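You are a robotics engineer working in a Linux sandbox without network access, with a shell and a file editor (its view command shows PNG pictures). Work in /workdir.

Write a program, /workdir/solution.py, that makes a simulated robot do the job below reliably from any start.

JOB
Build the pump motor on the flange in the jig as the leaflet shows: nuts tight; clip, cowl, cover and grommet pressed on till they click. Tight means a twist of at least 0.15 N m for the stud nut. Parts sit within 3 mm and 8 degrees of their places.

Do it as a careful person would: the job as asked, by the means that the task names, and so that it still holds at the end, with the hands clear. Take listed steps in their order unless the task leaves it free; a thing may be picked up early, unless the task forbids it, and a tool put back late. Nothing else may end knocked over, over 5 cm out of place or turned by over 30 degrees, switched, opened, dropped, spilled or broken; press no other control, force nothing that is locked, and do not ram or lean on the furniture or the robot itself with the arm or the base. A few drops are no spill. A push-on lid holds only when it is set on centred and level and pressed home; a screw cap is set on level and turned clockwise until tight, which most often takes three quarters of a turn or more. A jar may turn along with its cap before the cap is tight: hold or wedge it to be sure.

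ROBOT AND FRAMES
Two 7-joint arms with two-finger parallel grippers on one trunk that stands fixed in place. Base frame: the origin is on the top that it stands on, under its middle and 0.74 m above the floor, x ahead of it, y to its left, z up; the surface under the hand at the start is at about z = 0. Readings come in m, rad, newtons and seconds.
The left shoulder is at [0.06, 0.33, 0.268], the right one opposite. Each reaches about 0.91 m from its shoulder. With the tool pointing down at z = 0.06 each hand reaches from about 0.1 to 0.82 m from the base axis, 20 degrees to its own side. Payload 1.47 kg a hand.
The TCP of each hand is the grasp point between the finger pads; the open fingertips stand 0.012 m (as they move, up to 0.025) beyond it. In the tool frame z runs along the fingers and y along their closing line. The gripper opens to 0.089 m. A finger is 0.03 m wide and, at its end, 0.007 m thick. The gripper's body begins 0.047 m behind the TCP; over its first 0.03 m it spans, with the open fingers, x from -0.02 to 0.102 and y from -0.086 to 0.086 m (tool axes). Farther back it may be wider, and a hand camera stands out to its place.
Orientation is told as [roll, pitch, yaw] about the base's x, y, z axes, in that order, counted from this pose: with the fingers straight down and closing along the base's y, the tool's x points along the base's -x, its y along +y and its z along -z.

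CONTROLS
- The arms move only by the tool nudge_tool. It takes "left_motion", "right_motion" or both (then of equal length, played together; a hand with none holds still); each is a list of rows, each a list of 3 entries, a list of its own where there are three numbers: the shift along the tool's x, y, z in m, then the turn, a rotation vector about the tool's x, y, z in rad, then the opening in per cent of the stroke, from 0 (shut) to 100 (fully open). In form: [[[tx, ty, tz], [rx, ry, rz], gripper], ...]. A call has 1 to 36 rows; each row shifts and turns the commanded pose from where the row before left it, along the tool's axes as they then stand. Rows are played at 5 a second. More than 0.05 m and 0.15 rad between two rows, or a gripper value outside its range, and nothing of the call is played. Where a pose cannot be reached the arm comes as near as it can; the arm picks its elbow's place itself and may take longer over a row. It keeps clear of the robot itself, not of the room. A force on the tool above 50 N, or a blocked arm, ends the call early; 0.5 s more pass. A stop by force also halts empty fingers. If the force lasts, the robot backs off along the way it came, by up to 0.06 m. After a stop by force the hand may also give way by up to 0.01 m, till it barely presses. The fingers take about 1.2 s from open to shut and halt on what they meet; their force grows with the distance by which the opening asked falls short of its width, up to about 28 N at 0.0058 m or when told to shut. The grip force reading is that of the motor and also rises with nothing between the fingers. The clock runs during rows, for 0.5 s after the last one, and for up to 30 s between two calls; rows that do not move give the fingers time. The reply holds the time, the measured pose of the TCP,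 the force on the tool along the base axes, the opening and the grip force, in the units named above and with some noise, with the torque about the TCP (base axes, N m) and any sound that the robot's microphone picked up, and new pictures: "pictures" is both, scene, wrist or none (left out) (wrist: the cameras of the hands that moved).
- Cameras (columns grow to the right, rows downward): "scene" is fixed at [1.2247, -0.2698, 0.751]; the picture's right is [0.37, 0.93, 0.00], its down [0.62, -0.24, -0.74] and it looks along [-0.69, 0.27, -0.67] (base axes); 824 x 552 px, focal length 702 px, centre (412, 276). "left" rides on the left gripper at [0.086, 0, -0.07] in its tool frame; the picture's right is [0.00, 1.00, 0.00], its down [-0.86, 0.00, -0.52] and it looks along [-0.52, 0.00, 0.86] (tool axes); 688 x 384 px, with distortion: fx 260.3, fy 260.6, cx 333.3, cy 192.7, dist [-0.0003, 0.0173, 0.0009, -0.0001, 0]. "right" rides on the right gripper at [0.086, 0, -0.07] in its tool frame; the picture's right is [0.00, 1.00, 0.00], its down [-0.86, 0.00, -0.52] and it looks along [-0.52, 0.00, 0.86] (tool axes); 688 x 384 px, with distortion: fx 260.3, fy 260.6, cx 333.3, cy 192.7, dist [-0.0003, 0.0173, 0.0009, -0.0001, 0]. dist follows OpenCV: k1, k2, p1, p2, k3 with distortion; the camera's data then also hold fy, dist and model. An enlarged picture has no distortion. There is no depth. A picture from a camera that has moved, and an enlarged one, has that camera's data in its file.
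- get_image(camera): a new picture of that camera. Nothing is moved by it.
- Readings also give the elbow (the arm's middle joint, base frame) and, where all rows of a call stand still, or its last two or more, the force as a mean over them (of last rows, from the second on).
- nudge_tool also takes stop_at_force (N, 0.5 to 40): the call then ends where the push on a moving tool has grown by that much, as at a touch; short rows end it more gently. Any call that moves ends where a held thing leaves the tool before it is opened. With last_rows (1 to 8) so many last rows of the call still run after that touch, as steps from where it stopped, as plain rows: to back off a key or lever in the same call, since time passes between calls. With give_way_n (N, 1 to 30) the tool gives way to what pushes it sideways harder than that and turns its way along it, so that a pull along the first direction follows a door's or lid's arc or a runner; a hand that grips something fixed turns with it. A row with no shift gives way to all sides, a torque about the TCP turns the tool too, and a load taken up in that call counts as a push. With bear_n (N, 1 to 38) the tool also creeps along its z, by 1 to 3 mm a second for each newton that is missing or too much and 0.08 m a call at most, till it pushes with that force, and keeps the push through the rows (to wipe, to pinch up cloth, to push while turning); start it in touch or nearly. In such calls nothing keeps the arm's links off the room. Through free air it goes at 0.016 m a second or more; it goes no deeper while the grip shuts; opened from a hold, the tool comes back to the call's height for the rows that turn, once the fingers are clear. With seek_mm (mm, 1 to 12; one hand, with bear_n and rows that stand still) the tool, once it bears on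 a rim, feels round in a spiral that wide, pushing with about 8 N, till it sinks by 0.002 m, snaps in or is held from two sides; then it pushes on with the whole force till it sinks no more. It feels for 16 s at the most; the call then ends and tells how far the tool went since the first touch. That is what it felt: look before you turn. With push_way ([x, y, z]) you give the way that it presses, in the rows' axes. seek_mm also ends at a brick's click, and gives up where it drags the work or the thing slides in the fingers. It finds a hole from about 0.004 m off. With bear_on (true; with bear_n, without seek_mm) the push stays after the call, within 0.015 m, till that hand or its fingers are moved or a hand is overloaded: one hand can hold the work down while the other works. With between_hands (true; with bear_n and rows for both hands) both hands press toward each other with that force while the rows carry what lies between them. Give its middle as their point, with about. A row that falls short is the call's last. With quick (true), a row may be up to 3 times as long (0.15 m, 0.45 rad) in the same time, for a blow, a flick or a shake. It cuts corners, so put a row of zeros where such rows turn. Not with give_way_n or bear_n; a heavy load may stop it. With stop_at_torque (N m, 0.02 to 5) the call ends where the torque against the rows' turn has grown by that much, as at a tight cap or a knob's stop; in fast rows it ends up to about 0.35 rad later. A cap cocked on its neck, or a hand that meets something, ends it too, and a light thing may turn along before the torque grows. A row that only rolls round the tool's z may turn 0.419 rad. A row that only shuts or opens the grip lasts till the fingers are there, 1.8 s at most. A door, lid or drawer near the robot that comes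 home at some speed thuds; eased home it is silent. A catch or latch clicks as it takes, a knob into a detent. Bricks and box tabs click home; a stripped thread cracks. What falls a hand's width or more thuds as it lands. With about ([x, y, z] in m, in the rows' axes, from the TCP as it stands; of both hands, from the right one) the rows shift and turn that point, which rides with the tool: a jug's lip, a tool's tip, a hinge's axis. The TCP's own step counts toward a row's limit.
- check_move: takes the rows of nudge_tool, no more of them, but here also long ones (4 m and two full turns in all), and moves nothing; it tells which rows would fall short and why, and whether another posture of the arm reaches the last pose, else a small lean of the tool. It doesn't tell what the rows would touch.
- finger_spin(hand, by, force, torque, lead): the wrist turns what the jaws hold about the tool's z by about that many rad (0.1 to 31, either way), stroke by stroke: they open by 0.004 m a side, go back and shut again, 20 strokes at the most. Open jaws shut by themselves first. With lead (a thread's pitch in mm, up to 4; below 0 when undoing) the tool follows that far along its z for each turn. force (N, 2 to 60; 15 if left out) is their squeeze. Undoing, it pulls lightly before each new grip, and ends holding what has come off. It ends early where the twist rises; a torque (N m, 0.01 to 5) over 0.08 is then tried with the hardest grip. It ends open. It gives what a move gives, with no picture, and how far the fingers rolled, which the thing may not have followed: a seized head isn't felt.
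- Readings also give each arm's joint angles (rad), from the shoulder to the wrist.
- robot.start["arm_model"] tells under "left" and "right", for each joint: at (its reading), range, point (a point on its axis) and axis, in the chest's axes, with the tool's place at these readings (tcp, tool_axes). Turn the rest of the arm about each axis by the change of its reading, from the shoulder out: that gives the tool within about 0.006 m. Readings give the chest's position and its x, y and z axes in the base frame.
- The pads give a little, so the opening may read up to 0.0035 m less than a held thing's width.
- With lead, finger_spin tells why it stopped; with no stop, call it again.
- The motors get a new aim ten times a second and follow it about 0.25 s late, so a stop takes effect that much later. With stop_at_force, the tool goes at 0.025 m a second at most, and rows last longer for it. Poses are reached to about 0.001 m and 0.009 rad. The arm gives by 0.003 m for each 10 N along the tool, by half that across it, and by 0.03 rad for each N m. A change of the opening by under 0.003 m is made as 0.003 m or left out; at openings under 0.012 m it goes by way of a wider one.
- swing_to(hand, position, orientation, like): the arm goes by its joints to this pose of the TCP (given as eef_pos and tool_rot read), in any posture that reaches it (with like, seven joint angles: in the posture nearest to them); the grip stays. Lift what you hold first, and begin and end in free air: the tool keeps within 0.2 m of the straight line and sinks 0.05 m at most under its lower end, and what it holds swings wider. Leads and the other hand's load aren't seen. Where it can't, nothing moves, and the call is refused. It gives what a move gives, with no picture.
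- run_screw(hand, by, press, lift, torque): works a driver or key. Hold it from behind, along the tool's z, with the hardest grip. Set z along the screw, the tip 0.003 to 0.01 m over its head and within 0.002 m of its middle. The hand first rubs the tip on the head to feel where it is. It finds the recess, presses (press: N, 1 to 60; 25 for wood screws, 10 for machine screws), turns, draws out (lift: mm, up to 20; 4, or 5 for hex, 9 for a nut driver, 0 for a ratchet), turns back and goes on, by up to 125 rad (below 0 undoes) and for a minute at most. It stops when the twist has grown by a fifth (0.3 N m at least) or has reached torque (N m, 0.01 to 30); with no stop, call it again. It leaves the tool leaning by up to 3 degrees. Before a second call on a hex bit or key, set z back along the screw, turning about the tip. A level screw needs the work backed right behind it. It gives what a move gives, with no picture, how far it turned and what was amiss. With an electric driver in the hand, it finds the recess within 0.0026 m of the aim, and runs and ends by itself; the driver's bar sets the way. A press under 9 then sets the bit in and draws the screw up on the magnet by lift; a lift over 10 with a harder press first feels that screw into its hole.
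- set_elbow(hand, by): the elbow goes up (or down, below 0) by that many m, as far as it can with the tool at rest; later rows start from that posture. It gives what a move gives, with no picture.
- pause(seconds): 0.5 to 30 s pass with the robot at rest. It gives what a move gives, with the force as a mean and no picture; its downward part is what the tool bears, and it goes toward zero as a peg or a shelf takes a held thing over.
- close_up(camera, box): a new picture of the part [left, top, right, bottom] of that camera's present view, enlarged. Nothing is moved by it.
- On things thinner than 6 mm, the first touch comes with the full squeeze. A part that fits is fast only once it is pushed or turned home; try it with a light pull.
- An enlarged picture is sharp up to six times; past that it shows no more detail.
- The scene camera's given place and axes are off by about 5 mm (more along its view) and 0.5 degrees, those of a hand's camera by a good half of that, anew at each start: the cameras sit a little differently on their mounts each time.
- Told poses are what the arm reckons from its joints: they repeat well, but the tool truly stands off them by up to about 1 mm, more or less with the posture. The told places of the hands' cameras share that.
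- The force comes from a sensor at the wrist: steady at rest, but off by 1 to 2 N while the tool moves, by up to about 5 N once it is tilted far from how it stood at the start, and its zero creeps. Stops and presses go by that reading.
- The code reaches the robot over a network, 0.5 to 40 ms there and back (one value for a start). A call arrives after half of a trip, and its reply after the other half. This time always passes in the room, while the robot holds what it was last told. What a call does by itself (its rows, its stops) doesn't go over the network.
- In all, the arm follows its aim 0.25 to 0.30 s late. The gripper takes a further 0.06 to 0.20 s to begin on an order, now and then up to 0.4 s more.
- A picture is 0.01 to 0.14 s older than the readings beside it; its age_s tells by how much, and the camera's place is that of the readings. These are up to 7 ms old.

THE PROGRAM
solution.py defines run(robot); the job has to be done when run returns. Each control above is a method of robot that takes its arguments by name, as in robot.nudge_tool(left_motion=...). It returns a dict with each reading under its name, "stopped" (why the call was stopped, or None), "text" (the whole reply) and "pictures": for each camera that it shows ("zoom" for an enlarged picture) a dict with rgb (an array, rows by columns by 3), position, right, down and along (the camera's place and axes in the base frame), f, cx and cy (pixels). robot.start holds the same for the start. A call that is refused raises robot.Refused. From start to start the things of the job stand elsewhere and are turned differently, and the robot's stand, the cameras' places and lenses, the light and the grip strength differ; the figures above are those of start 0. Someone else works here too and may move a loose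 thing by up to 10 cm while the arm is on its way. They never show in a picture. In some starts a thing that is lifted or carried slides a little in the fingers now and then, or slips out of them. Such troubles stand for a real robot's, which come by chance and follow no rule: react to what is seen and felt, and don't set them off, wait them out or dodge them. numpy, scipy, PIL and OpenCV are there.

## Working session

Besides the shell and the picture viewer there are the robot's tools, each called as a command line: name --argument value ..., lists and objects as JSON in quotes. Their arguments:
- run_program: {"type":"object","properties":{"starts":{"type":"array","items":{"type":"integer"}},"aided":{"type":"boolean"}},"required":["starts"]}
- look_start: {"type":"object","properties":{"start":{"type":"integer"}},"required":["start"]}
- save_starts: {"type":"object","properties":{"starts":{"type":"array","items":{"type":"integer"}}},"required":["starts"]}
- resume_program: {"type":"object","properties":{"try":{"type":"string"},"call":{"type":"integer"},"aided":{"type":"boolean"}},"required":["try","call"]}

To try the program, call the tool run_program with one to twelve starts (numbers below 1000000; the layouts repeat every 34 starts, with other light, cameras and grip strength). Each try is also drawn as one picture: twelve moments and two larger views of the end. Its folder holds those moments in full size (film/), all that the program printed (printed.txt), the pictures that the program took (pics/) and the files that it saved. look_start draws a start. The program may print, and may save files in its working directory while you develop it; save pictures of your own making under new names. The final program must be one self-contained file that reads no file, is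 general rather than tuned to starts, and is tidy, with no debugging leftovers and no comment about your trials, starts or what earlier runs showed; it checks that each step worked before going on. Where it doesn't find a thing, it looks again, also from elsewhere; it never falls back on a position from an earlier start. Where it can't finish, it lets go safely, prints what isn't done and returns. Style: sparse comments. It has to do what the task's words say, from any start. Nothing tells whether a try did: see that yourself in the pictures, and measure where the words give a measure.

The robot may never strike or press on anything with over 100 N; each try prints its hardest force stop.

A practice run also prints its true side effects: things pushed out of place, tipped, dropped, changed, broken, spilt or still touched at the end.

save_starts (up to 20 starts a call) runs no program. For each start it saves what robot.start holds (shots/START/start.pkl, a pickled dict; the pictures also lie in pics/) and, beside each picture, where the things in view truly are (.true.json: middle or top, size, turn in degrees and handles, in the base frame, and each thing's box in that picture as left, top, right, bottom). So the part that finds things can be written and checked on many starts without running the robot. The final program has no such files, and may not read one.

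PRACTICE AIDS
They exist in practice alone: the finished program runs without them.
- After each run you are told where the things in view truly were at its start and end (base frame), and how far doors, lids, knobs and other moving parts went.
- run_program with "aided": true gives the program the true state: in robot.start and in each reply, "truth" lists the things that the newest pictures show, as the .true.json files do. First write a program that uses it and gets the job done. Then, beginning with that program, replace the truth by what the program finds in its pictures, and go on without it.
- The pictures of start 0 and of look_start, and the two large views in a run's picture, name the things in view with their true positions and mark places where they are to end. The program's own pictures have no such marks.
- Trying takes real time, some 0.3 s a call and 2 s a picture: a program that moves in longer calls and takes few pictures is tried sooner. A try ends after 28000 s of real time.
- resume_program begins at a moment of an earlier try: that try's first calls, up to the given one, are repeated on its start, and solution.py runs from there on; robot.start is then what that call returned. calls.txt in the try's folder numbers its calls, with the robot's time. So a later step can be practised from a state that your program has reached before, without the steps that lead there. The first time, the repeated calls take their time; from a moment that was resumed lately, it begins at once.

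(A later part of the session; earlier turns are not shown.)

run_program --starts '[144,145,146,147,148,149,150,151,152,153,154,166]' --aided false

```text
start 144: the program ran to its end; ended at 1294 s after 767 calls; force stops 0; side effects: none; picture: runs/058_start144/film.png
truly, at the start (base frame, m): motor bearing middle [0.106, -0.167, 0.004], turned -132.0 degrees; motor stator middle [0.125, 0.088, 0.03], turned -144.0 degrees; motor rotor middle [0.561, -0.199, 0.066], turned 47.0 degrees; motor bearing middle [0.472, -0.014, 0.004], turned 138.0 degrees; bearing spacer middle [0.368, -0.323, 0.004], turned -99.0 degrees; rear shield middle [0.68, -0.178, 0.01], turned -118.0 degrees; dust seal middle [0.217, 0.059, 0.004], turned 149.0 degrees; motor fan middle [0.253, -0.018, 0.006], turned 141.0 degrees; motor capacitor middle [0.298, 0.054, 0.019], turned -67.0 degrees; connector block middle [0.19, -0.038, 0.018], turned 157.0 degrees; stud nut middle [0.408, -0.041, 0.007], turned 101.0 degrees; stud nut middle [0.291, -0.082, 0.007], turned -102.0 degrees; stud nut middle [0.599, -0.378, 0.007], turned -130.0 degrees; fan clip middle [0.188, -0.203, 0.006], turned 1.0 degrees; motor cowl middle [0.503, -0.261, 0.023], turned -106.0 degrees; box cover middle [0.169, -0.301, 0.013], turned -147.0 degrees
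truly, at the end (base frame, m): motor stator middle [0.375, -0.19, 0.072], turned -44.0 degrees; motor rotor middle [0.389, -0.177, 0.078], turned 78.0 degrees; motor bearing middle [0.389, -0.177, 0.046], turned 139.0 degrees; bearing spacer middle [0.389, -0.177, 0.108], turned -68.0 degrees; rear shield middle [0.398, -0.167, 0.106], turned -45.0 degrees; motor fan middle [0.389, -0.177, 0.13], turned 125.0 degrees; motor capacitor middle [0.344, -0.209, 0.082], turned -95.0 degrees; stud nut middle [0.356, -0.145, 0.115], turned -29.0 degrees; stud nut middle [0.422, -0.209, 0.115], turned -171.0 degrees; stud nut middle [0.421, -0.144, 0.115], turned -111.0 degrees; motor cowl middle [0.389, -0.176, 0.131], turned -106.0 degrees; box cover middle [0.351, -0.216, 0.099], turned 135.0 degrees; cable grommet middle [0.351, -0.216, 0.114], turned 72.0 degrees; pump motor leaflet middle [0.517, 0.133, 0.133], turned -42.0 degrees
The pump motor is built.

start 145: the program ran to its end; ended at 1263 s after 732 calls; force stops 0; side effects: none; picture: runs/058_start145/film.png
truly, at the start (base frame, m): motor bearing middle [0.361, 0.095, 0.004], turned -37.0 degrees; motor stator middle [0.2, 0.212, 0.03], turned 9.0 degrees; motor rotor middle [0.352, -0.127, 0.066], turned 173.0 degrees; motor bearing middle [0.591, -0.02, 0.004], turned 102.0 degrees; bearing spacer middle [0.292, 0.18, 0.004], turned -82.0 degrees; rear shield middle [0.661, 0.151, 0.01], turned -168.0 degrees; dust seal middle [0.457, -0.066, 0.004], turned -67.0 degrees; motor fan middle [0.891, 0.098, 0.006], turned 38.0 degrees; motor capacitor middle [0.367, -0.063, 0.019], turned -20.0 degrees; connector block middle [0.232, -0.04, 0.018], turned 161.0 degrees;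 stud nut middle [0.464, -0.218, 0.007], turned -174.0 degrees; stud nut middle [0.397, -0.203, 0.007], turned 102.0 degrees; stud nut middle [0.45, 0.166, 0.007], turned 162.0 degrees; fan clip middle [0.464, -0.17, 0.006], turned -134.0 degrees; motor cowl middle [0.692, 0.021, 0.023], turned -134.0 degrees; box cover middle [0.751, -0.149, 0.013], turned -1.0 degrees
truly, at the end (base frame, m): motor bearing middle [0.499, 0.05, 0.1], turned -22.0 degrees; motor stator middle [0.5, 0.032, 0.072], turned 0.0 degrees; motor rotor middle [0.499, 0.051, 0.078], turned 175.0 degrees; motor bearing middle [0.499, 0.05, 0.046], turned 73.0 degrees; bearing spacer middle [0.499, 0.051, 0.108], turned -127.0 degrees; rear shield middle [0.5, 0.063, 0.106], turned -1.0 degrees; dust seal middle [0.499, 0.051, 0.12], turned -49.0 degrees; motor fan middle [0.5, 0.051, 0.13], turned 9.0 degrees; motor capacitor middle [0.491, -0.004, 0.082], turned -2.0 degrees; connector block middle [0.513, -0.003, 0.081], turned -180.0 degrees; stud nut middle [0.454, 0.05, 0.115], turned 112.0 degrees; stud nut middle [0.499, 0.097, 0.115], turned 70.0 degrees; stud nut middle [0.546, 0.051, 0.115], turned 167.0 degrees; fan clip middle [0.499, 0.051, 0.143], turned -89.0 degrees; motor cowl middle [0.499, 0.051, 0.131], turned -89.0 degrees; box cover middle [0.5, -0.004, 0.099], turned 0.0 degrees
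The pump motor is built.

start 146: the program ran to its end; ended at 1535 s after 856 calls; force stops 0; side effects: none; picture: runs/058_start146/film.png
truly, at the start (base frame, m): motor bearing middle [0.691, 0.235, 0.004], turned 78.0 degrees; motor stator middle [0.573, 0.357, 0.03], turned -133.0 degrees; motor rotor middle [0.691, 0.352, 0.066], turned 57.0 degrees; motor bearing middle [0.516, 0.25, 0.004], turned 75.0 degrees; bearing spacer middle [0.363, 0.321, 0.004], turned 142.0 degrees; rear shield middle [0.318, -0.046, 0.01], turned -17.0 degrees; dust seal middle [0.42, 0.355, 0.004], turned -20.0 degrees; motor fan middle [0.256, 0.153, 0.006], turned -121.0 degrees; motor capacitor middle [0.489, 0.205, 0.019], turned -5.0 degrees; connector block middle [0.342, 0.283, 0.018], turned 150.0 degrees; stud nut middle [0.146, 0.071, 0.007], turned 135.0 degrees; stud nut middle [0.203, 0.117, 0.007], turned 158.0 degrees; stud nut middle [0.482, 0.011, 0.007], turned -146.0 degrees; fan clip middle [0.074, 0.055, 0.006], turned -122.0 degrees; motor cowl middle [0.241, 0.386, 0.023], turned 135.0 degrees; box cover middle [0.385, -0.225, 0.013], turned -30.0 degrees
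truly, at the end (base frame, m): motor bearing middle [0.388, 0.177, 0.1], turned 47.0 degrees; motor stator middle [0.375, 0.191, 0.072], turned -135.0 degrees; motor rotor middle [0.389, 0.177, 0.078], turned 70.0 degrees; motor bearing middle [0.389, 0.177, 0.046], turned 45.0 degrees; bearing spacer middle [0.389, 0.177, 0.108], turned 95.0 degrees; rear shield middle [0.397, 0.168, 0.106], turned -135.0 degrees; dust seal middle [0.388, 0.177, 0.12], turned -67.0 degrees; motor fan middle [0.389, 0.177, 0.13], turned -107.0 degrees; motor capacitor middle [0.356, 0.222, 0.082], turned -104.0 degrees; stud nut middle [0.421, 0.145, 0.115], turned 89.0 degrees; stud nut middle [0.421, 0.21, 0.115], turned 67.0 degrees; stud nut middle [0.356, 0.145, 0.115], turned -151.0 degrees; motor cowl middle [0.388, 0.177, 0.131], turned 166.0 degrees; box cover middle [0.349, 0.216, 0.099], turned 45.0 degrees; cable grommet middle [0.349, 0.216, 0.114], turned -105.0 degrees
Setback at the capacitor: the capacitor is not where it was.
The pump motor is built.

start 147: the program ran to its end; ended at 1405 s after 833 calls; force stops 0; side effects: none; picture: runs/058_start147/film.png
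truly, at the start (base frame, m): motor bearing middle [0.297, 0.112, 0.004], turned -31.0 degrees; motor stator middle [0.17, 0.081, 0.03], turned -46.0 degrees; motor rotor middle [0.231, -0.221, 0.066], turned 20.0 degrees; motor bearing middle [0.195, -0.283, 0.004], turned -59.0 degrees; rear shield middle [0.488, -0.229, 0.01], turned -93.0 degrees; dust seal middle [0.428, 0.085, 0.004], turned 108.0 degrees; motor fan middle [0.545, -0.475, 0.006], turned 52.0 degrees; motor capacitor middle [0.445, 0.035, 0.019], turned -172.0 degrees; connector block middle [0.409, 0.251, 0.018], turned 152.0 degrees; stud nut middle [0.131, -0.098, 0.007], turned 24.0 degrees; stud nut middle [0.162, -0.04, 0.007], turned -142.0 degrees; stud nut middle [0.28, -0.054, 0.007], turned 17.0 degrees; fan clip middle [0.36, -0.396, 0.006], turned -163.0 degrees; motor cowl middle [0.554, -0.105, 0.023], turned 50.0 degrees; box cover middle [0.417, -0.327, 0.013], turned 118.0 degrees; cable grommet middle [0.673, -0.36, 0.008], turned -70.0 degrees
truly, at the end (base frame, m): motor bearing middle [0.389, -0.106, 0.046], turned -82.0 degrees; motor stator middle [0.376, -0.12, 0.072], turned -45.0 degrees; rear shield middle [0.398, -0.097, 0.106], turned -45.0 degrees; dust seal middle [0.389, -0.106, 0.12], turned 109.0 degrees; motor fan middle [0.389, -0.106, 0.13], turned 143.0 degrees; motor capacitor middle [0.344, -0.139, 0.082], turned 153.0 degrees; connector block middle [0.36, -0.154, 0.081], turned -44.0 degrees; stud nut middle [0.421, -0.074, 0.115], turned 70.0 degrees; stud nut middle [0.356, -0.074, 0.115], turned 176.0 degrees; stud nut middle [0.421, -0.139, 0.115], turned -56.0 degrees; fan clip middle [0.389, -0.107, 0.143], turned -148.0 degrees; motor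 cowl middle [0.389, -0.106, 0.131], turned 95.0 degrees; box cover middle [0.351, -0.145, 0.099], turned -45.0 degrees; cable grommet middle [0.351, -0.145, 0.114], turned -102.0 degrees
Setback at the lower bearing: the bearing is not where it was.
Setback at the upper bearing: the left hand is stopped on its way.
Setback at the upper bearing: the left hand is stopped on its way.
The pump motor is built.

start 148: the program ran to its end; ended at 1578 s after 952 calls; force stops 0; side effects: none; picture: runs/058_start148/film.png
truly, at the start (base frame, m): motor bearing middle [0.752, -0.114, 0.004], turned -180.0 degrees; motor stator middle [0.837, 0.014, 0.03], turned -8.0 degrees; motor rotor middle [0.6, -0.136, 0.066], turned -121.0 degrees; motor bearing middle [0.435, 0.186, 0.004], turned -97.0 degrees; bearing spacer middle [0.725, -0.2, 0.004], turned 166.0 degrees; rear shield middle [0.267, -0.123, 0.01], turned -4.0 degrees; dust seal middle [0.647, 0.014, 0.004], turned -15.0 degrees; motor fan middle [0.467, 0.099, 0.006], turned 120.0 degrees; motor capacitor middle [0.619, -0.063, 0.019], turned 10.0 degrees; connector block middle [0.5, -0.125, 0.018], turned 172.0 degrees; stud nut middle [0.504, -0.066, 0.007], turned 116.0 degrees; stud nut middle [0.398, -0.208, 0.007], turned 79.0 degrees; stud nut middle [0.519, -0.002, 0.007], turned 101.0 degrees; fan clip middle [0.029, -0.234, 0.006], turned -100.0 degrees; motor cowl middle [0.25, 0.01, 0.023], turned 1.0 degrees; box cover middle [0.321, 0.14, 0.013], turned -10.0 degrees
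truly, at the end (base frame, m): motor stator middle [0.401, -0.031, 0.072], turned 179.0 degrees; motor rotor middle [0.401, -0.05, 0.078], turned -122.0 degrees; motor bearing middle [0.401, -0.05, 0.046], turned -97.0 degrees; bearing spacer middle [0.401, -0.05, 0.108], turned -123.0 degrees; rear shield middle [0.4, -0.063, 0.106], turned 180.0 degrees; dust seal middle [0.4, -0.05, 0.12], turned 89.0 degrees; motor fan middle [0.4, -0.05, 0.13], turned 106.0 degrees; motor capacitor middle [0.41, 0.005, 0.082], turned -12.0 degrees; connector block middle [0.389, 0.005, 0.081], turned -1.0 degrees; stud nut middle [0.354, -0.05, 0.115], turned 145.0 degrees; stud nut middle [0.4, -0.096, 0.115], turned 92.0 degrees; stud nut middle [0.446, -0.05, 0.115], turned 70.0 degrees; motor cowl middle [0.4, -0.05, 0.131], turned 45.0 degrees; box cover middle [0.401, 0.005, 0.099], turned -1.0 degrees; cable grommet middle [0.401, 0.005, 0.114], turned -101.0 degrees; pump motor leaflet middle [0.397, -0.358, 0.133], turned 178.0 degrees
Setback at the seal: the seal is not home.
Setback at the clip: the left arm finds no free way.
Setback at the clip: the left arm cannot swing there.
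Setback at the clip: the left hand is stopped on its way.
Setback at the clip: the clip is not where it was.
The pump motor is built.

start 149: the program ran to its end; ended at 1621 s after 902 calls; force stops 0; side effects: none; picture: runs/058_start149/film.png
truly, at the start (base frame, m): motor bearing middle [0.623, -0.042, 0.004], turned 81.0 degrees; motor stator middle [0.709, -0.159, 0.03], turned -172.0 degrees; motor rotor middle [0.809, -0.062, 0.066], turned 126.0 degrees; motor bearing middle [0.527, 0.165, 0.004], turned 158.0 degrees; bearing spacer middle [0.816, -0.151, 0.004], turned 27.0 degrees; rear shield middle [0.369, -0.038, 0.01], turned -7.0 degrees; dust seal middle [0.712, 0.068, 0.004], turned 158.0 degrees; motor fan middle [0.238, -0.147, 0.006], turned 154.0 degrees; motor capacitor middle [0.45, -0.185, 0.019], turned 50.0 degrees; connector block middle [0.884, -0.27, 0.018], turned -137.0 degrees; stud nut middle [0.755, 0.122, 0.007], turned -113.0 degrees; stud nut middle [0.642, 0.034, 0.007], turned -35.0 degrees; stud nut middle [0.584, -0.174, 0.007], turned -40.0 degrees; fan clip middle [0.387, -0.195, 0.006], turned 29.0 degrees; motor cowl middle [0.196, -0.3, 0.023], turned 75.0 degrees; box cover middle [0.185, 0.176, 0.013], turned 24.0 degrees
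truly, at the end (base frame, m): motor bearing middle [0.5, -0.051, 0.046], turned 51.0 degrees; motor stator middle [0.499, -0.031, 0.072], turned -180.0 degrees; motor rotor middle [0.5, -0.051, 0.078], turned 97.0 degrees; motor bearing middle [0.5, -0.05, 0.1], turned 171.0 degrees; rear shield middle [0.5, -0.063, 0.106], turned 180.0 degrees; dust seal middle [0.5, -0.05, 0.12], turned 172.0 degrees; motor fan middle [0.5, -0.051, 0.13], turned -73.0 degrees; motor capacitor middle [0.508, 0.004, 0.082], turned 110.0 degrees; stud nut middle [0.499, -0.097, 0.115], turned 175.0 degrees; stud nut middle [0.545, -0.051, 0.115], turned 3.0 degrees; stud nut middle [0.453, -0.051, 0.115], turned -51.0 degrees; fan clip middle [0.5, -0.051, 0.143], turned 59.0 degrees; motor cowl middle [0.5, -0.05, 0.131], turned 103.0 degrees; box cover middle [0.499, 0.004, 0.099], turned -1.0 degrees; cable grommet middle [0.499, 0.004, 0.114], turned 0.0 degrees; pump motor leaflet middle [0.551, -0.368, 0.133], turned 175.0 degrees
Setback at the rotor: the rotor slipped out of the right hand.
Setback at the rotor: the rotor slipped out of the right hand.
Setback at the fan: the fan slipped out of the left hand.
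Setback at the capacitor: the capacitor is not where it was.
The pump motor is built.

start 150: the program ran to its end; ended at 1665 s after 942 calls; force stops 0; side effects: none; picture: runs/058_start150/film.png
truly, at the start (base frame, m): motor bearing middle [0.51, -0.317, 0.004], turned -14.0 degrees; motor stator middle [0.337, 0.117, 0.03], turned -29.0 degrees; motor rotor middle [0.083, 0.023, 0.066], turned 53.0 degrees; motor bearing middle [0.341, 0.298, 0.004], turned 173.0 degrees; bearing spacer middle [0.259, -0.116, 0.004], turned 93.0 degrees; rear shield middle [0.586, -0.202, 0.01], turned 19.0 degrees; dust seal middle [0.144, 0.016, 0.004], turned 68.0 degrees; motor fan middle [0.763, -0.097, 0.006], turned -48.0 degrees; motor capacitor middle [0.462, 0.028, 0.019], turned 111.0 degrees; connector block middle [0.45, -0.042, 0.018], turned -154.0 degrees; stud nut middle [0.088, -0.165, 0.007], turned -127.0 degrees; stud nut middle [0.288, 0.0, 0.007], turned 98.0 degrees; stud nut middle [0.239, -0.052, 0.007], turned 102.0 degrees; fan clip middle [0.318, -0.178, 0.006], turned 32.0 degrees; motor cowl middle [0.369, -0.413, 0.023], turned -165.0 degrees; box cover middle [0.608, -0.412, 0.013], turned 19.0 degrees
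truly, at the end (base frame, m): motor bearing middle [0.389, -0.106, 0.046], turned -14.0 degrees; motor stator middle [0.376, -0.12, 0.072], turned -45.0 degrees; motor bearing middle [0.389, -0.106, 0.1], turned -157.0 degrees; bearing spacer middle [0.39, -0.106, 0.108], turned 48.0 degrees; rear shield middle [0.398, -0.097, 0.106], turned -45.0 degrees; motor fan middle [0.389, -0.106, 0.13], turned 28.0 degrees; motor capacitor middle [0.344, -0.139, 0.082], turned -101.0 degrees; connector block middle [0.36, -0.153, 0.081], turned -45.0 degrees; stud nut middle [0.422, -0.073, 0.115], turned -133.0 degrees; stud nut middle [0.422, -0.138, 0.115], turned 152.0 degrees; stud nut middle [0.357, -0.073, 0.115], turned 58.0 degrees; fan clip middle [0.389, -0.106, 0.143], turned 62.0 degrees; motor cowl middle [0.389, -0.106, 0.131], turned -75.0 degrees; box cover middle [0.351, -0.145, 0.099], turned 134.0 degrees; cable grommet middle [0.351, -0.145, 0.114], turned 103.0 degrees; pump motor leaflet middle [0.604, 0.144, 0.133], turned -45.0 degrees
Setback at the stator: the stator is not where it was.
Setback at the rotor: the rotor is not where it was.
Setback at the rotor: the rotor is not where it was.
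The pump motor is built.

start 151: the program ran to its end; ended at 1263 s after 744 calls; force stops 0; side effects: none; picture: runs/058_start151/film.png
truly, at the start (base frame, m): motor bearing middle [0.181, -0.22, 0.004], turned -112.0 degrees; motor stator middle [0.201, 0.114, 0.03], turned -126.0 degrees; motor rotor middle [0.505, -0.13, 0.066], turned 106.0 degrees; motor bearing middle [0.133, 0.031, 0.004], turned -164.0 degrees; bearing spacer middle [0.312, -0.022, 0.004], turned -9.0 degrees; rear shield middle [0.728, -0.253, 0.01], turned -124.0 degrees; dust seal middle [0.217, -0.124, 0.004], turned -57.0 degrees; motor fan middle [0.278, -0.292, 0.006], turned -168.0 degrees; motor capacitor middle [0.077, 0.147, 0.019], turned -46.0 degrees; connector block middle [0.212, -0.041, 0.018], turned -98.0 degrees; stud nut middle [0.448, -0.078, 0.007], turned 31.0 degrees; stud nut middle [0.354, -0.32, 0.007], turned 115.0 degrees; stud nut middle [0.155, -0.08, 0.007], turned -85.0 degrees; fan clip middle [0.479, -0.332, 0.006], turned -102.0 degrees; motor cowl middle [0.377, -0.4, 0.023], turned -56.0 degrees; box cover middle [0.433, -0.303, 0.013], turned 47.0 degrees
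truly, at the end (base frame, m): motor stator middle [0.339, -0.155, 0.072], turned -45.0 degrees; motor rotor middle [0.353, -0.141, 0.078], turned 135.0 degrees; bearing spacer middle [0.353, -0.142, 0.108], turned -9.0 degrees; rear shield middle [0.361, -0.133, 0.106], turned -45.0 degrees; motor fan middle [0.353, -0.141, 0.13], turned -138.0 degrees; stud nut middle [0.385, -0.174, 0.115], turned 78.0 degrees; stud nut middle [0.32, -0.109, 0.115], turned 112.0 degrees; stud nut middle [0.386, -0.109, 0.115], turned -102.0 degrees; fan clip middle [0.353, -0.141, 0.143], turned -42.0 degrees; motor cowl middle [0.353, -0.141, 0.131], turned -42.0 degrees; box cover middle [0.314, -0.18, 0.099], turned 135.0 degrees; cable grommet middle [0.314, -0.18, 0.114], turned -156.0 degrees; pump motor leaflet middle [0.541, 0.047, 0.133], turned -45.0 degrees
The pump motor is built.

start 152: the program ran to its end; ended at 1395 s after 805 calls; force stops 0; side effects: none; picture: runs/058_start152/film.png
truly, at the start (base frame, m): motor bearing middle [0.844, -0.037, 0.004], turned -57.0 degrees; motor stator middle [0.728, -0.146, 0.03], turned -84.0 degrees; motor rotor middle [0.663, -0.026, 0.066], turned 156.0 degrees; motor bearing middle [0.611, -0.049, 0.004], turned 9.0 degrees; bearing spacer middle [0.563, -0.21, 0.004], turned -125.0 degrees; rear shield middle [0.308, -0.185, 0.01], turned -155.0 degrees; dust seal middle [0.754, 0.138, 0.004], turned -23.0 degrees; motor fan middle [0.511, 0.183, 0.006], turned 54.0 degrees; motor capacitor middle [0.915, -0.195, 0.019], turned -52.0 degrees; connector block middle [0.596, 0.209, 0.018], turned 56.0 degrees; stud nut middle [0.185, 0.114, 0.007], turned -31.0 degrees; stud nut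 middle [0.475, -0.233, 0.007], turned -73.0 degrees; stud nut middle [0.443, 0.087, 0.007], turned -23.0 degrees; fan clip middle [0.077, -0.073, 0.006], turned 35.0 degrees; motor cowl middle [0.372, -0.049, 0.023], turned -139.0 degrees; box cover middle [0.325, 0.054, 0.013], turned 26.0 degrees
truly, at the end (base frame, m): motor bearing middle [0.5, -0.05, 0.1], turned -25.0 degrees; motor stator middle [0.5, -0.031, 0.072], turned 179.0 degrees; bearing spacer middle [0.5, -0.051, 0.108], turned -124.0 degrees; rear shield middle [0.5, -0.063, 0.106], turned 180.0 degrees; dust seal middle [0.5, -0.05, 0.12], turned -6.0 degrees; motor fan middle [0.5, -0.051, 0.13], turned 54.0 degrees; connector block middle [0.488, 0.004, 0.081], turned -1.0 degrees; stud nut middle [0.5, -0.097, 0.115], turned -95.0 degrees; stud nut middle [0.546, -0.051, 0.115], turned -144.0 degrees; stud nut middle [0.454, -0.051, 0.115], turned -41.0 degrees; motor cowl middle [0.5, -0.05, 0.131], turned -109.0 degrees; box cover middle [0.5, 0.004, 0.099], turned -1.0 degrees; cable grommet middle [0.5, 0.004, 0.114], turned 133.0 degrees; pump motor leaflet middle [0.434, -0.385, 0.133], turned 180.0 degrees
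Setback at the stator: the stator is not where it was.
The pump motor is built.

start 153: the program ran to its end; ended at 1299 s after 800 calls; force stops 0; side effects: none; picture: runs/058_start153/film.png
truly, at the start (base frame, m): motor bearing middle [0.495, -0.325, 0.004], turned -105.0 degrees; motor stator middle [0.315, 0.174, 0.03], turned -150.0 degrees; motor rotor middle [0.19, -0.018, 0.066], turned -46.0 degrees; motor bearing middle [0.085, 0.133, 0.004], turned 131.0 degrees; bearing spacer middle [0.472, -0.221, 0.004], turned 78.0 degrees; rear shield middle [0.562, -0.251, 0.01], turned 61.0 degrees; dust seal middle [0.236, -0.362, 0.004], turned -67.0 degrees; motor fan middle [0.463, -0.104, 0.006], turned 143.0 degrees; motor capacitor middle [0.223, -0.138, 0.019], turned -24.0 degrees; connector block middle [0.526, -0.054, 0.018], turned -16.0 degrees; stud nut middle [0.184, -0.32, 0.007], turned 43.0 degrees; stud nut middle [0.459, -0.287, 0.007], turned -48.0 degrees; stud nut middle [0.289, -0.072, 0.007], turned 67.0 degrees; fan clip middle [0.304, -0.251, 0.006], turned 140.0 degrees; motor cowl middle [0.485, -0.539, 0.023], turned -166.0 degrees; box cover middle [0.527, -0.432, 0.013], turned 163.0 degrees
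truly, at the end (base frame, m): motor bearing middle [0.388, -0.177, 0.046], turned -105.0 degrees; motor stator middle [0.375, -0.19, 0.072], turned -45.0 degrees; motor rotor middle [0.388, -0.177, 0.078], turned -120.0 degrees; bearing spacer middle [0.389, -0.177, 0.108], turned 106.0 degrees; rear shield middle [0.397, -0.168, 0.106], turned -46.0 degrees; dust seal middle [0.388, -0.177, 0.12], turned -64.0 degrees; motor fan middle [0.389, -0.176, 0.13], turned 143.0 degrees; motor capacitor middle [0.343, -0.209, 0.082], turned -23.0 degrees; connector block middle [0.359, -0.225, 0.081], turned -45.0 degrees; stud nut middle [0.421, -0.144, 0.115], turned 74.0 degrees; stud nut middle [0.421, -0.209, 0.115], turned -9.0 degrees; stud nut middle [0.356, -0.144, 0.115], turned 11.0 degrees; fan clip middle [0.388, -0.177, 0.143], turned 145.0 degrees; motor cowl middle [0.388, -0.177, 0.131], turned -151.0 degrees; box cover middle [0.35, -0.216, 0.099], turned 135.0 degrees; cable grommet middle [0.35, -0.216, 0.114], turned -21.0 degrees
Setback at the upper bearing: the bearing slipped out of the right hand.
Setback at the seal: the seal is not home.
The pump motor is built.

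start 154: the program ran to its end; ended at 1367 s after 777 calls; force stops 0; side effects: none; picture: runs/058_start154/film.png
truly, at the start (base frame, m): motor bearing middle [0.616, -0.134, 0.004], turned -23.0 degrees; motor stator middle [0.271, 0.076, 0.03], turned 4.0 degrees; motor rotor middle [0.536, 0.201, 0.066], turned -138.0 degrees; motor bearing middle [0.39, 0.11, 0.004], turned 98.0 degrees; bearing spacer middle [0.367, 0.194, 0.004], turned -28.0 degrees; rear shield middle [0.735, 0.259, 0.01], turned -170.0 degrees; dust seal middle [0.472, -0.111, 0.004], turned 99.0 degrees; motor fan middle [0.875, 0.085, 0.006], turned 71.0 degrees; motor capacitor middle [0.185, 0.036, 0.019], turned 7.0 degrees; connector block middle [0.513, 0.14, 0.018], turned 32.0 degrees; stud nut middle [0.41, -0.094, 0.007], turned 117.0 degrees; stud nut middle [0.304, -0.068, 0.007], turned 105.0 degrees; stud nut middle [0.606, 0.069, 0.007], turned -147.0 degrees; fan clip middle [0.464, -0.054, 0.006], turned -41.0 degrees; motor cowl middle [0.696, 0.026, 0.023], turned 70.0 degrees; box cover middle [0.683, -0.127, 0.013], turned -18.0 degrees
truly, at the end (base frame, m): motor bearing middle [0.501, 0.05, 0.1], turned 20.0 degrees; motor stator middle [0.5, 0.031, 0.072], turned 0.0 degrees; motor rotor middle [0.501, 0.05, 0.078], turned -168.0 degrees; motor bearing middle [0.501, 0.05, 0.046], turned 128.0 degrees; bearing spacer middle [0.501, 0.05, 0.108], turned -13.0 degrees; rear shield middle [0.501, 0.063, 0.106], turned 0.0 degrees; dust seal middle [0.5, 0.05, 0.12], turned 116.0 degrees; motor fan middle [0.501, 0.05, 0.13], turned 41.0 degrees; connector block middle [0.512, -0.005, 0.081], turned 1.0 degrees; stud nut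 middle [0.454, 0.05, 0.115], turned 77.0 degrees; stud nut middle [0.501, 0.096, 0.115], turned 86.0 degrees; stud nut middle [0.546, 0.05, 0.115], turned -133.0 degrees; fan clip middle [0.501, 0.05, 0.143], turned -22.0 degrees; motor cowl middle [0.501, 0.05, 0.131], turned 10.0 degrees; box cover middle [0.5, -0.004, 0.099], turned -1.0 degrees; cable grommet middle [0.5, -0.004, 0.114], turned 96.0 degrees
Setback at the second nut: the nut slipped out of the left hand.
The pump motor is built.

start 166: the program ran to its end; ended at 1314 s after 766 calls; force stops 0; side effects: none; picture: runs/058_start166/film.png
truly, at the start (base frame, m): motor bearing middle [0.41, -0.352, 0.004], turned -72.0 degrees; motor stator middle [0.451, 0.021, 0.03], turned -37.0 degrees; motor rotor middle [0.236, 0.058, 0.066], turned 141.0 degrees; motor bearing middle [0.128, 0.097, 0.004], turned 150.0 degrees; bearing spacer middle [0.281, -0.153, 0.004], turned -101.0 degrees; rear shield middle [0.489, -0.236, 0.01], turned -20.0 degrees; dust seal middle [0.307, 0.124, 0.004], turned -109.0 degrees; motor fan middle [0.6, -0.356, 0.006], turned -78.0 degrees; motor capacitor middle [0.193, -0.064, 0.019], turned -169.0 degrees; connector block middle [0.108, 0.043, 0.018], turned -137.0 degrees; stud nut middle [0.127, -0.069, 0.007], turned -22.0 degrees; stud nut middle [0.156, -0.02, 0.007], turned 99.0 degrees; stud nut middle [0.344, -0.382, 0.007], turned 137.0 degrees; fan clip middle [0.622, -0.091, 0.006], turned 90.0 degrees; motor cowl middle [0.246, -0.311, 0.023], turned 65.0 degrees; box cover middle [0.159, -0.124, 0.013], turned -139.0 degrees
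truly, at the end (base frame, m): motor bearing middle [0.353, -0.07, 0.1], turned 2.0 degrees; motor stator middle [0.34, -0.084, 0.072], turned -45.0 degrees; rear shield middle [0.362, -0.062, 0.106], turned -45.0 degrees; motor fan middle [0.353, -0.07, 0.13], turned -78.0 degrees; stud nut middle [0.321, -0.038, 0.115], turned -105.0 degrees; stud nut middle [0.386, -0.103, 0.115], turned 83.0 degrees; stud nut middle [0.386, -0.038, 0.115], turned -143.0 degrees; fan clip middle [0.353, -0.07, 0.143], turned 76.0 degrees; motor cowl middle [0.353, -0.071, 0.131], turned 50.0 degrees; box cover middle [0.315, -0.11, 0.099], turned -45.0 degrees; cable grommet middle [0.315, -0.11, 0.114], turned 54.0 degrees; pump motor leaflet middle [0.572, 0.169, 0.133], turned -45.0 degrees
Setback at the stator: the stator is not where it was.
The pump motor is built.
```

```bash
cd /workdir; md5sum solution.py runs/058_start144/solution.py; ls runs/058_start145/film; python3 - <<'P'
import glob
from PIL import Image,ImageDraw
rs=sorted(glob.glob('runs/058_start*'))
W=Image.new('RGB',(4*480,3*322))
for i,r in enumerate(rs):
    f=sorted(glob.glob(r+'/film/*'))
    f=[x for x in f if x.endswith(('.png','.jpg'))][-1]
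    im=Image.open(r+'/film.png').crop((21,600,618,1000)) if 'scene' not in f and False else Image.open(f)
    im=im.convert('RGB').resize((480,322)); ImageDraw.Draw(im).text((5,5),r[-3:],fill='red'); W.paste(im,(480*(i%4),322*(i//4)))
W.save('pics/ends.png')
# wrist views taken over the jig just before the cowl, the cover and the grommet go on
W=Image.new('RGB',(6*330,6*185))
for i,r in enumerate(rs):
    calls=[l.split() for l in open(r+'/calls.txt')]
    cl=[int(c[0]) for c in calls if c[3]=='close_up']
    fs=sorted(glob.glob(r+'/pics/*_zoom.png'),key=lambda f:int(f.split('/')[-1].split('_')[0]))
    m=dict(zip(cl,fs)); kind={int(c[0]):c[3] for c in calls}
    sights=[n for n in cl if kind.get(n-1)=='nudge_tool' and kind.get(n+1)=='close_up' and 'nudge_tool' in (kind.get(n+2),kind.get(n+3))]
    for j,n in enumerate([sights[-5],sights[-2]+1,sights[-1]+1]):
        im=Image.open(m[n]).convert('RGB').resize((330,185)); ImageDraw.Draw(im).text((5,5),f'{r[-3:]} {n}',fill='red'); W.paste(im,(330*(3*(i%2)+j),185*(i//2)))
W.save('pics/inner.png')
P
```

```text
1ac0646dd407dc34e45edca9c8482394  solution.py
1ac0646dd407dc34e45edca9c8482394  runs/058_start144/solution.py
00_0s.png
01_37s.png
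02_70s.png
03_92s.png
04_133s.png
05_188s.png
06_263s.png
07_462s.png
08_797s.png
09_953s.png
10_1130s.png
11_1263s.png
```

View /workdir/pics/ends.png

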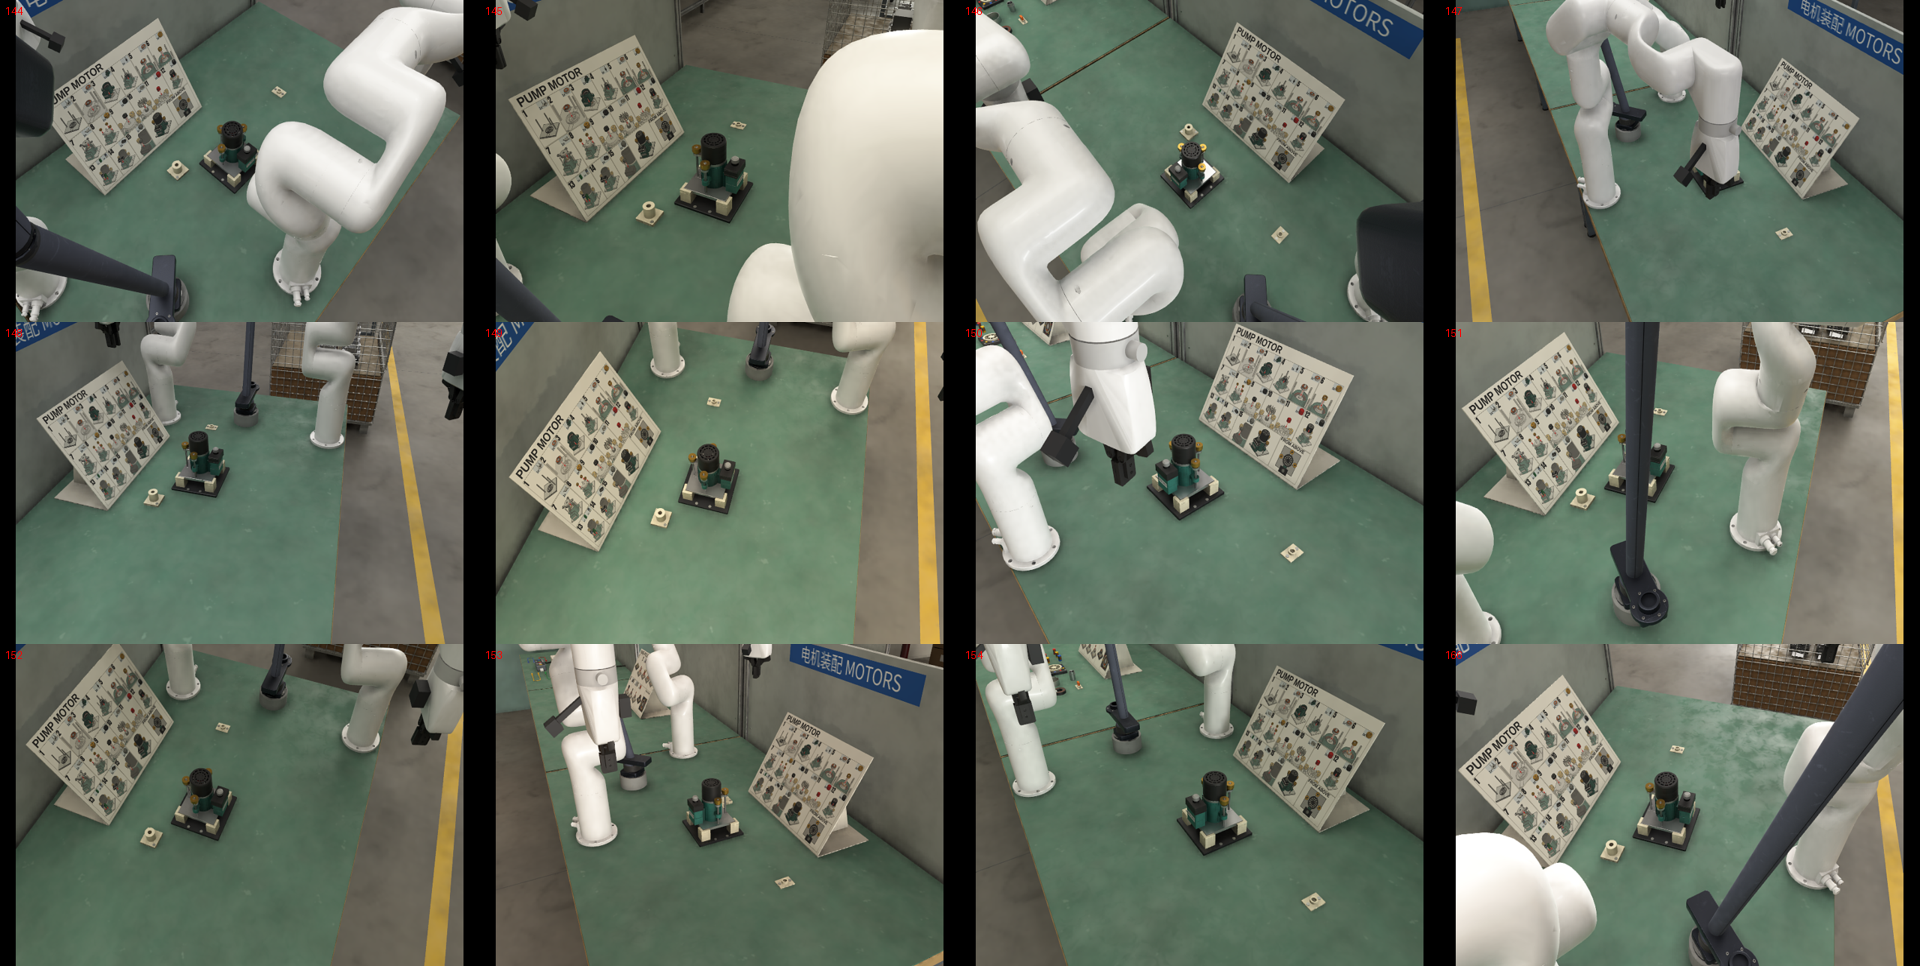

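View /workdir/pics/inner.png

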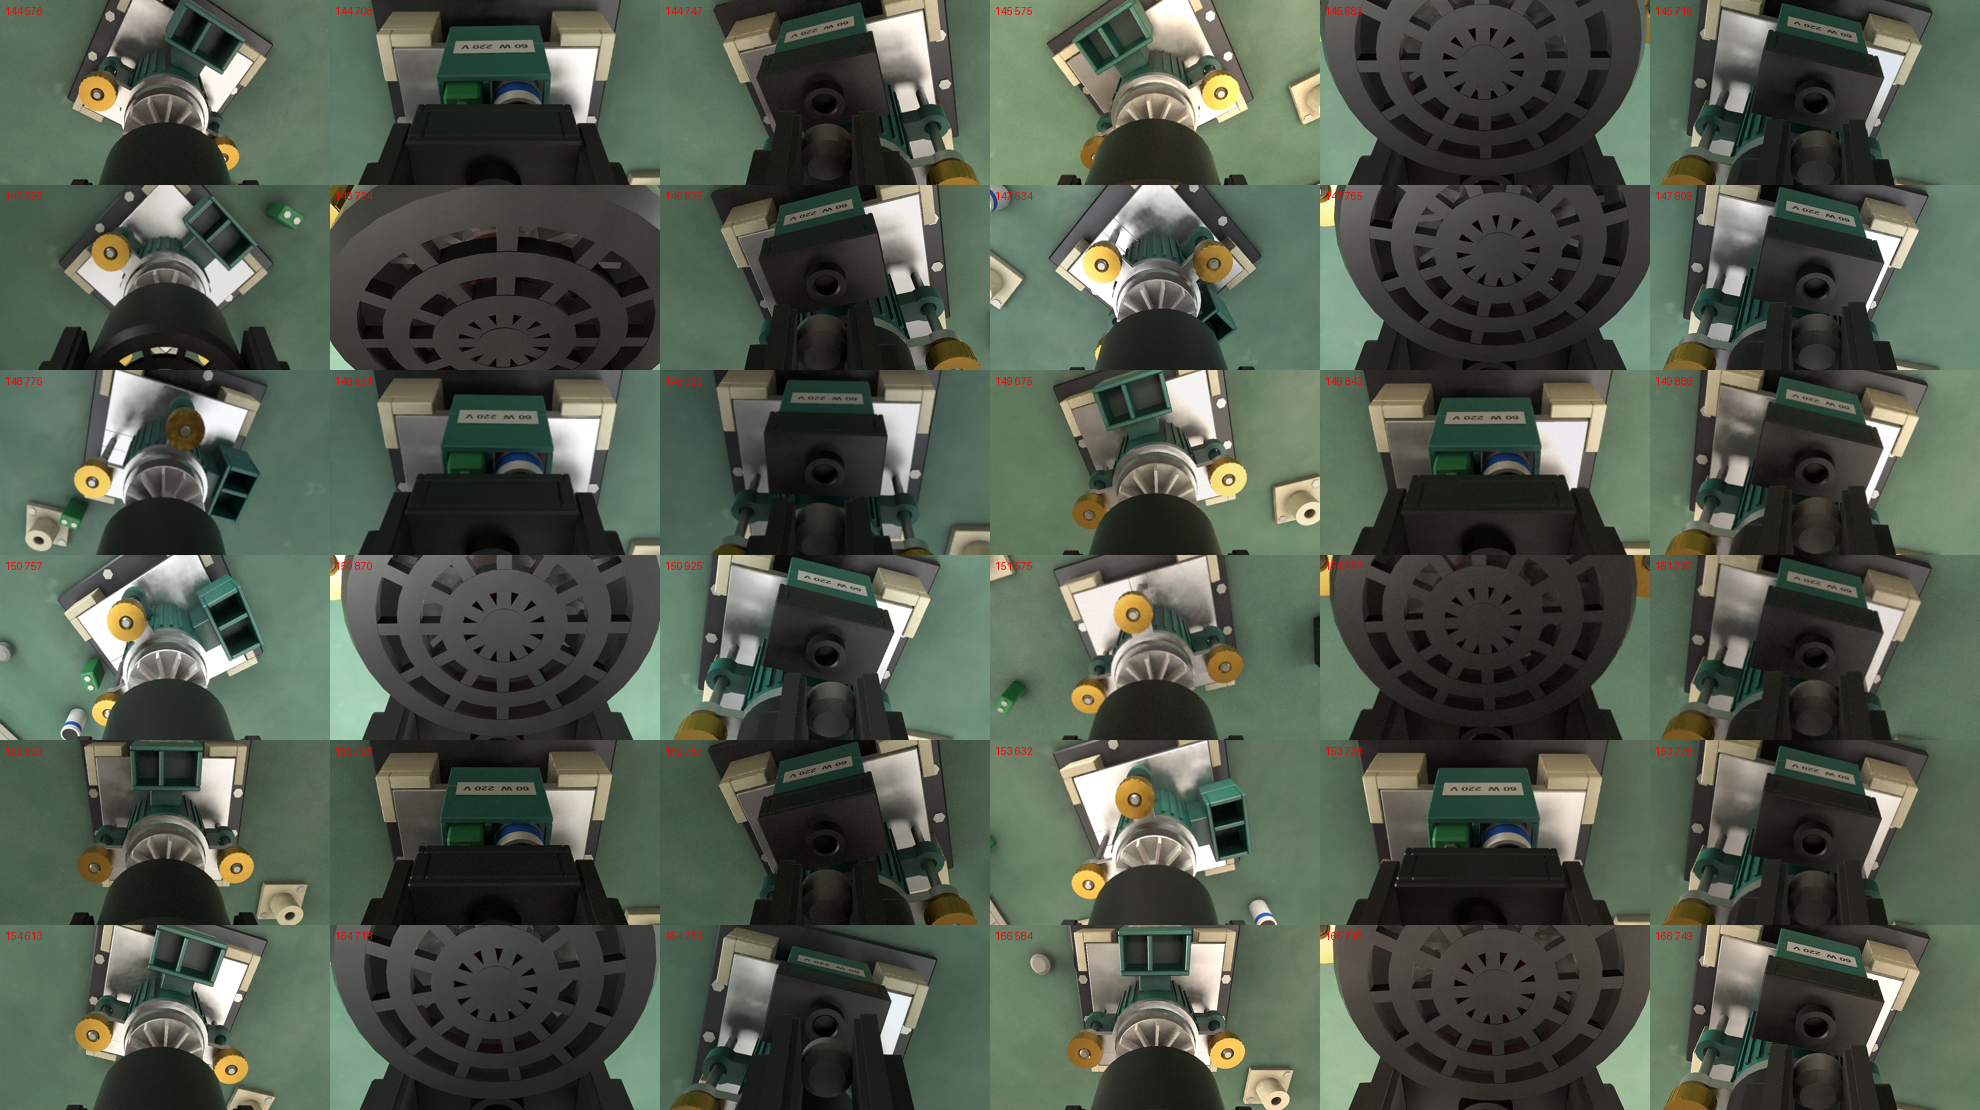

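```bash
cd /workdir && md5sum solution.py dev/solution_v6_final.py && python3 -c "import ast;ast.parse(open('solution.py').read());print('parses')" && wc -l solution.py && grep -nE "open\(|pickle|np\.load|imread|imwrite|truth|DEV" solution.py | head; grep -nE "^(import|from) " solution.py
```

```text
1ac0646dd407dc34e45edca9c8482394  solution.py
1ac0646dd407dc34e45edca9c8482394  dev/solution_v6_final.py
parses
2460 solution.py
7:import re
8:from contextlib import contextmanager, suppress
9:from dataclasses import dataclass, replace
10:from functools import cached_property, lru_cache
11:from itertools import product
13:import cv2
14:import numpy as np
15:from scipy.spatial.transform import Rotation
```

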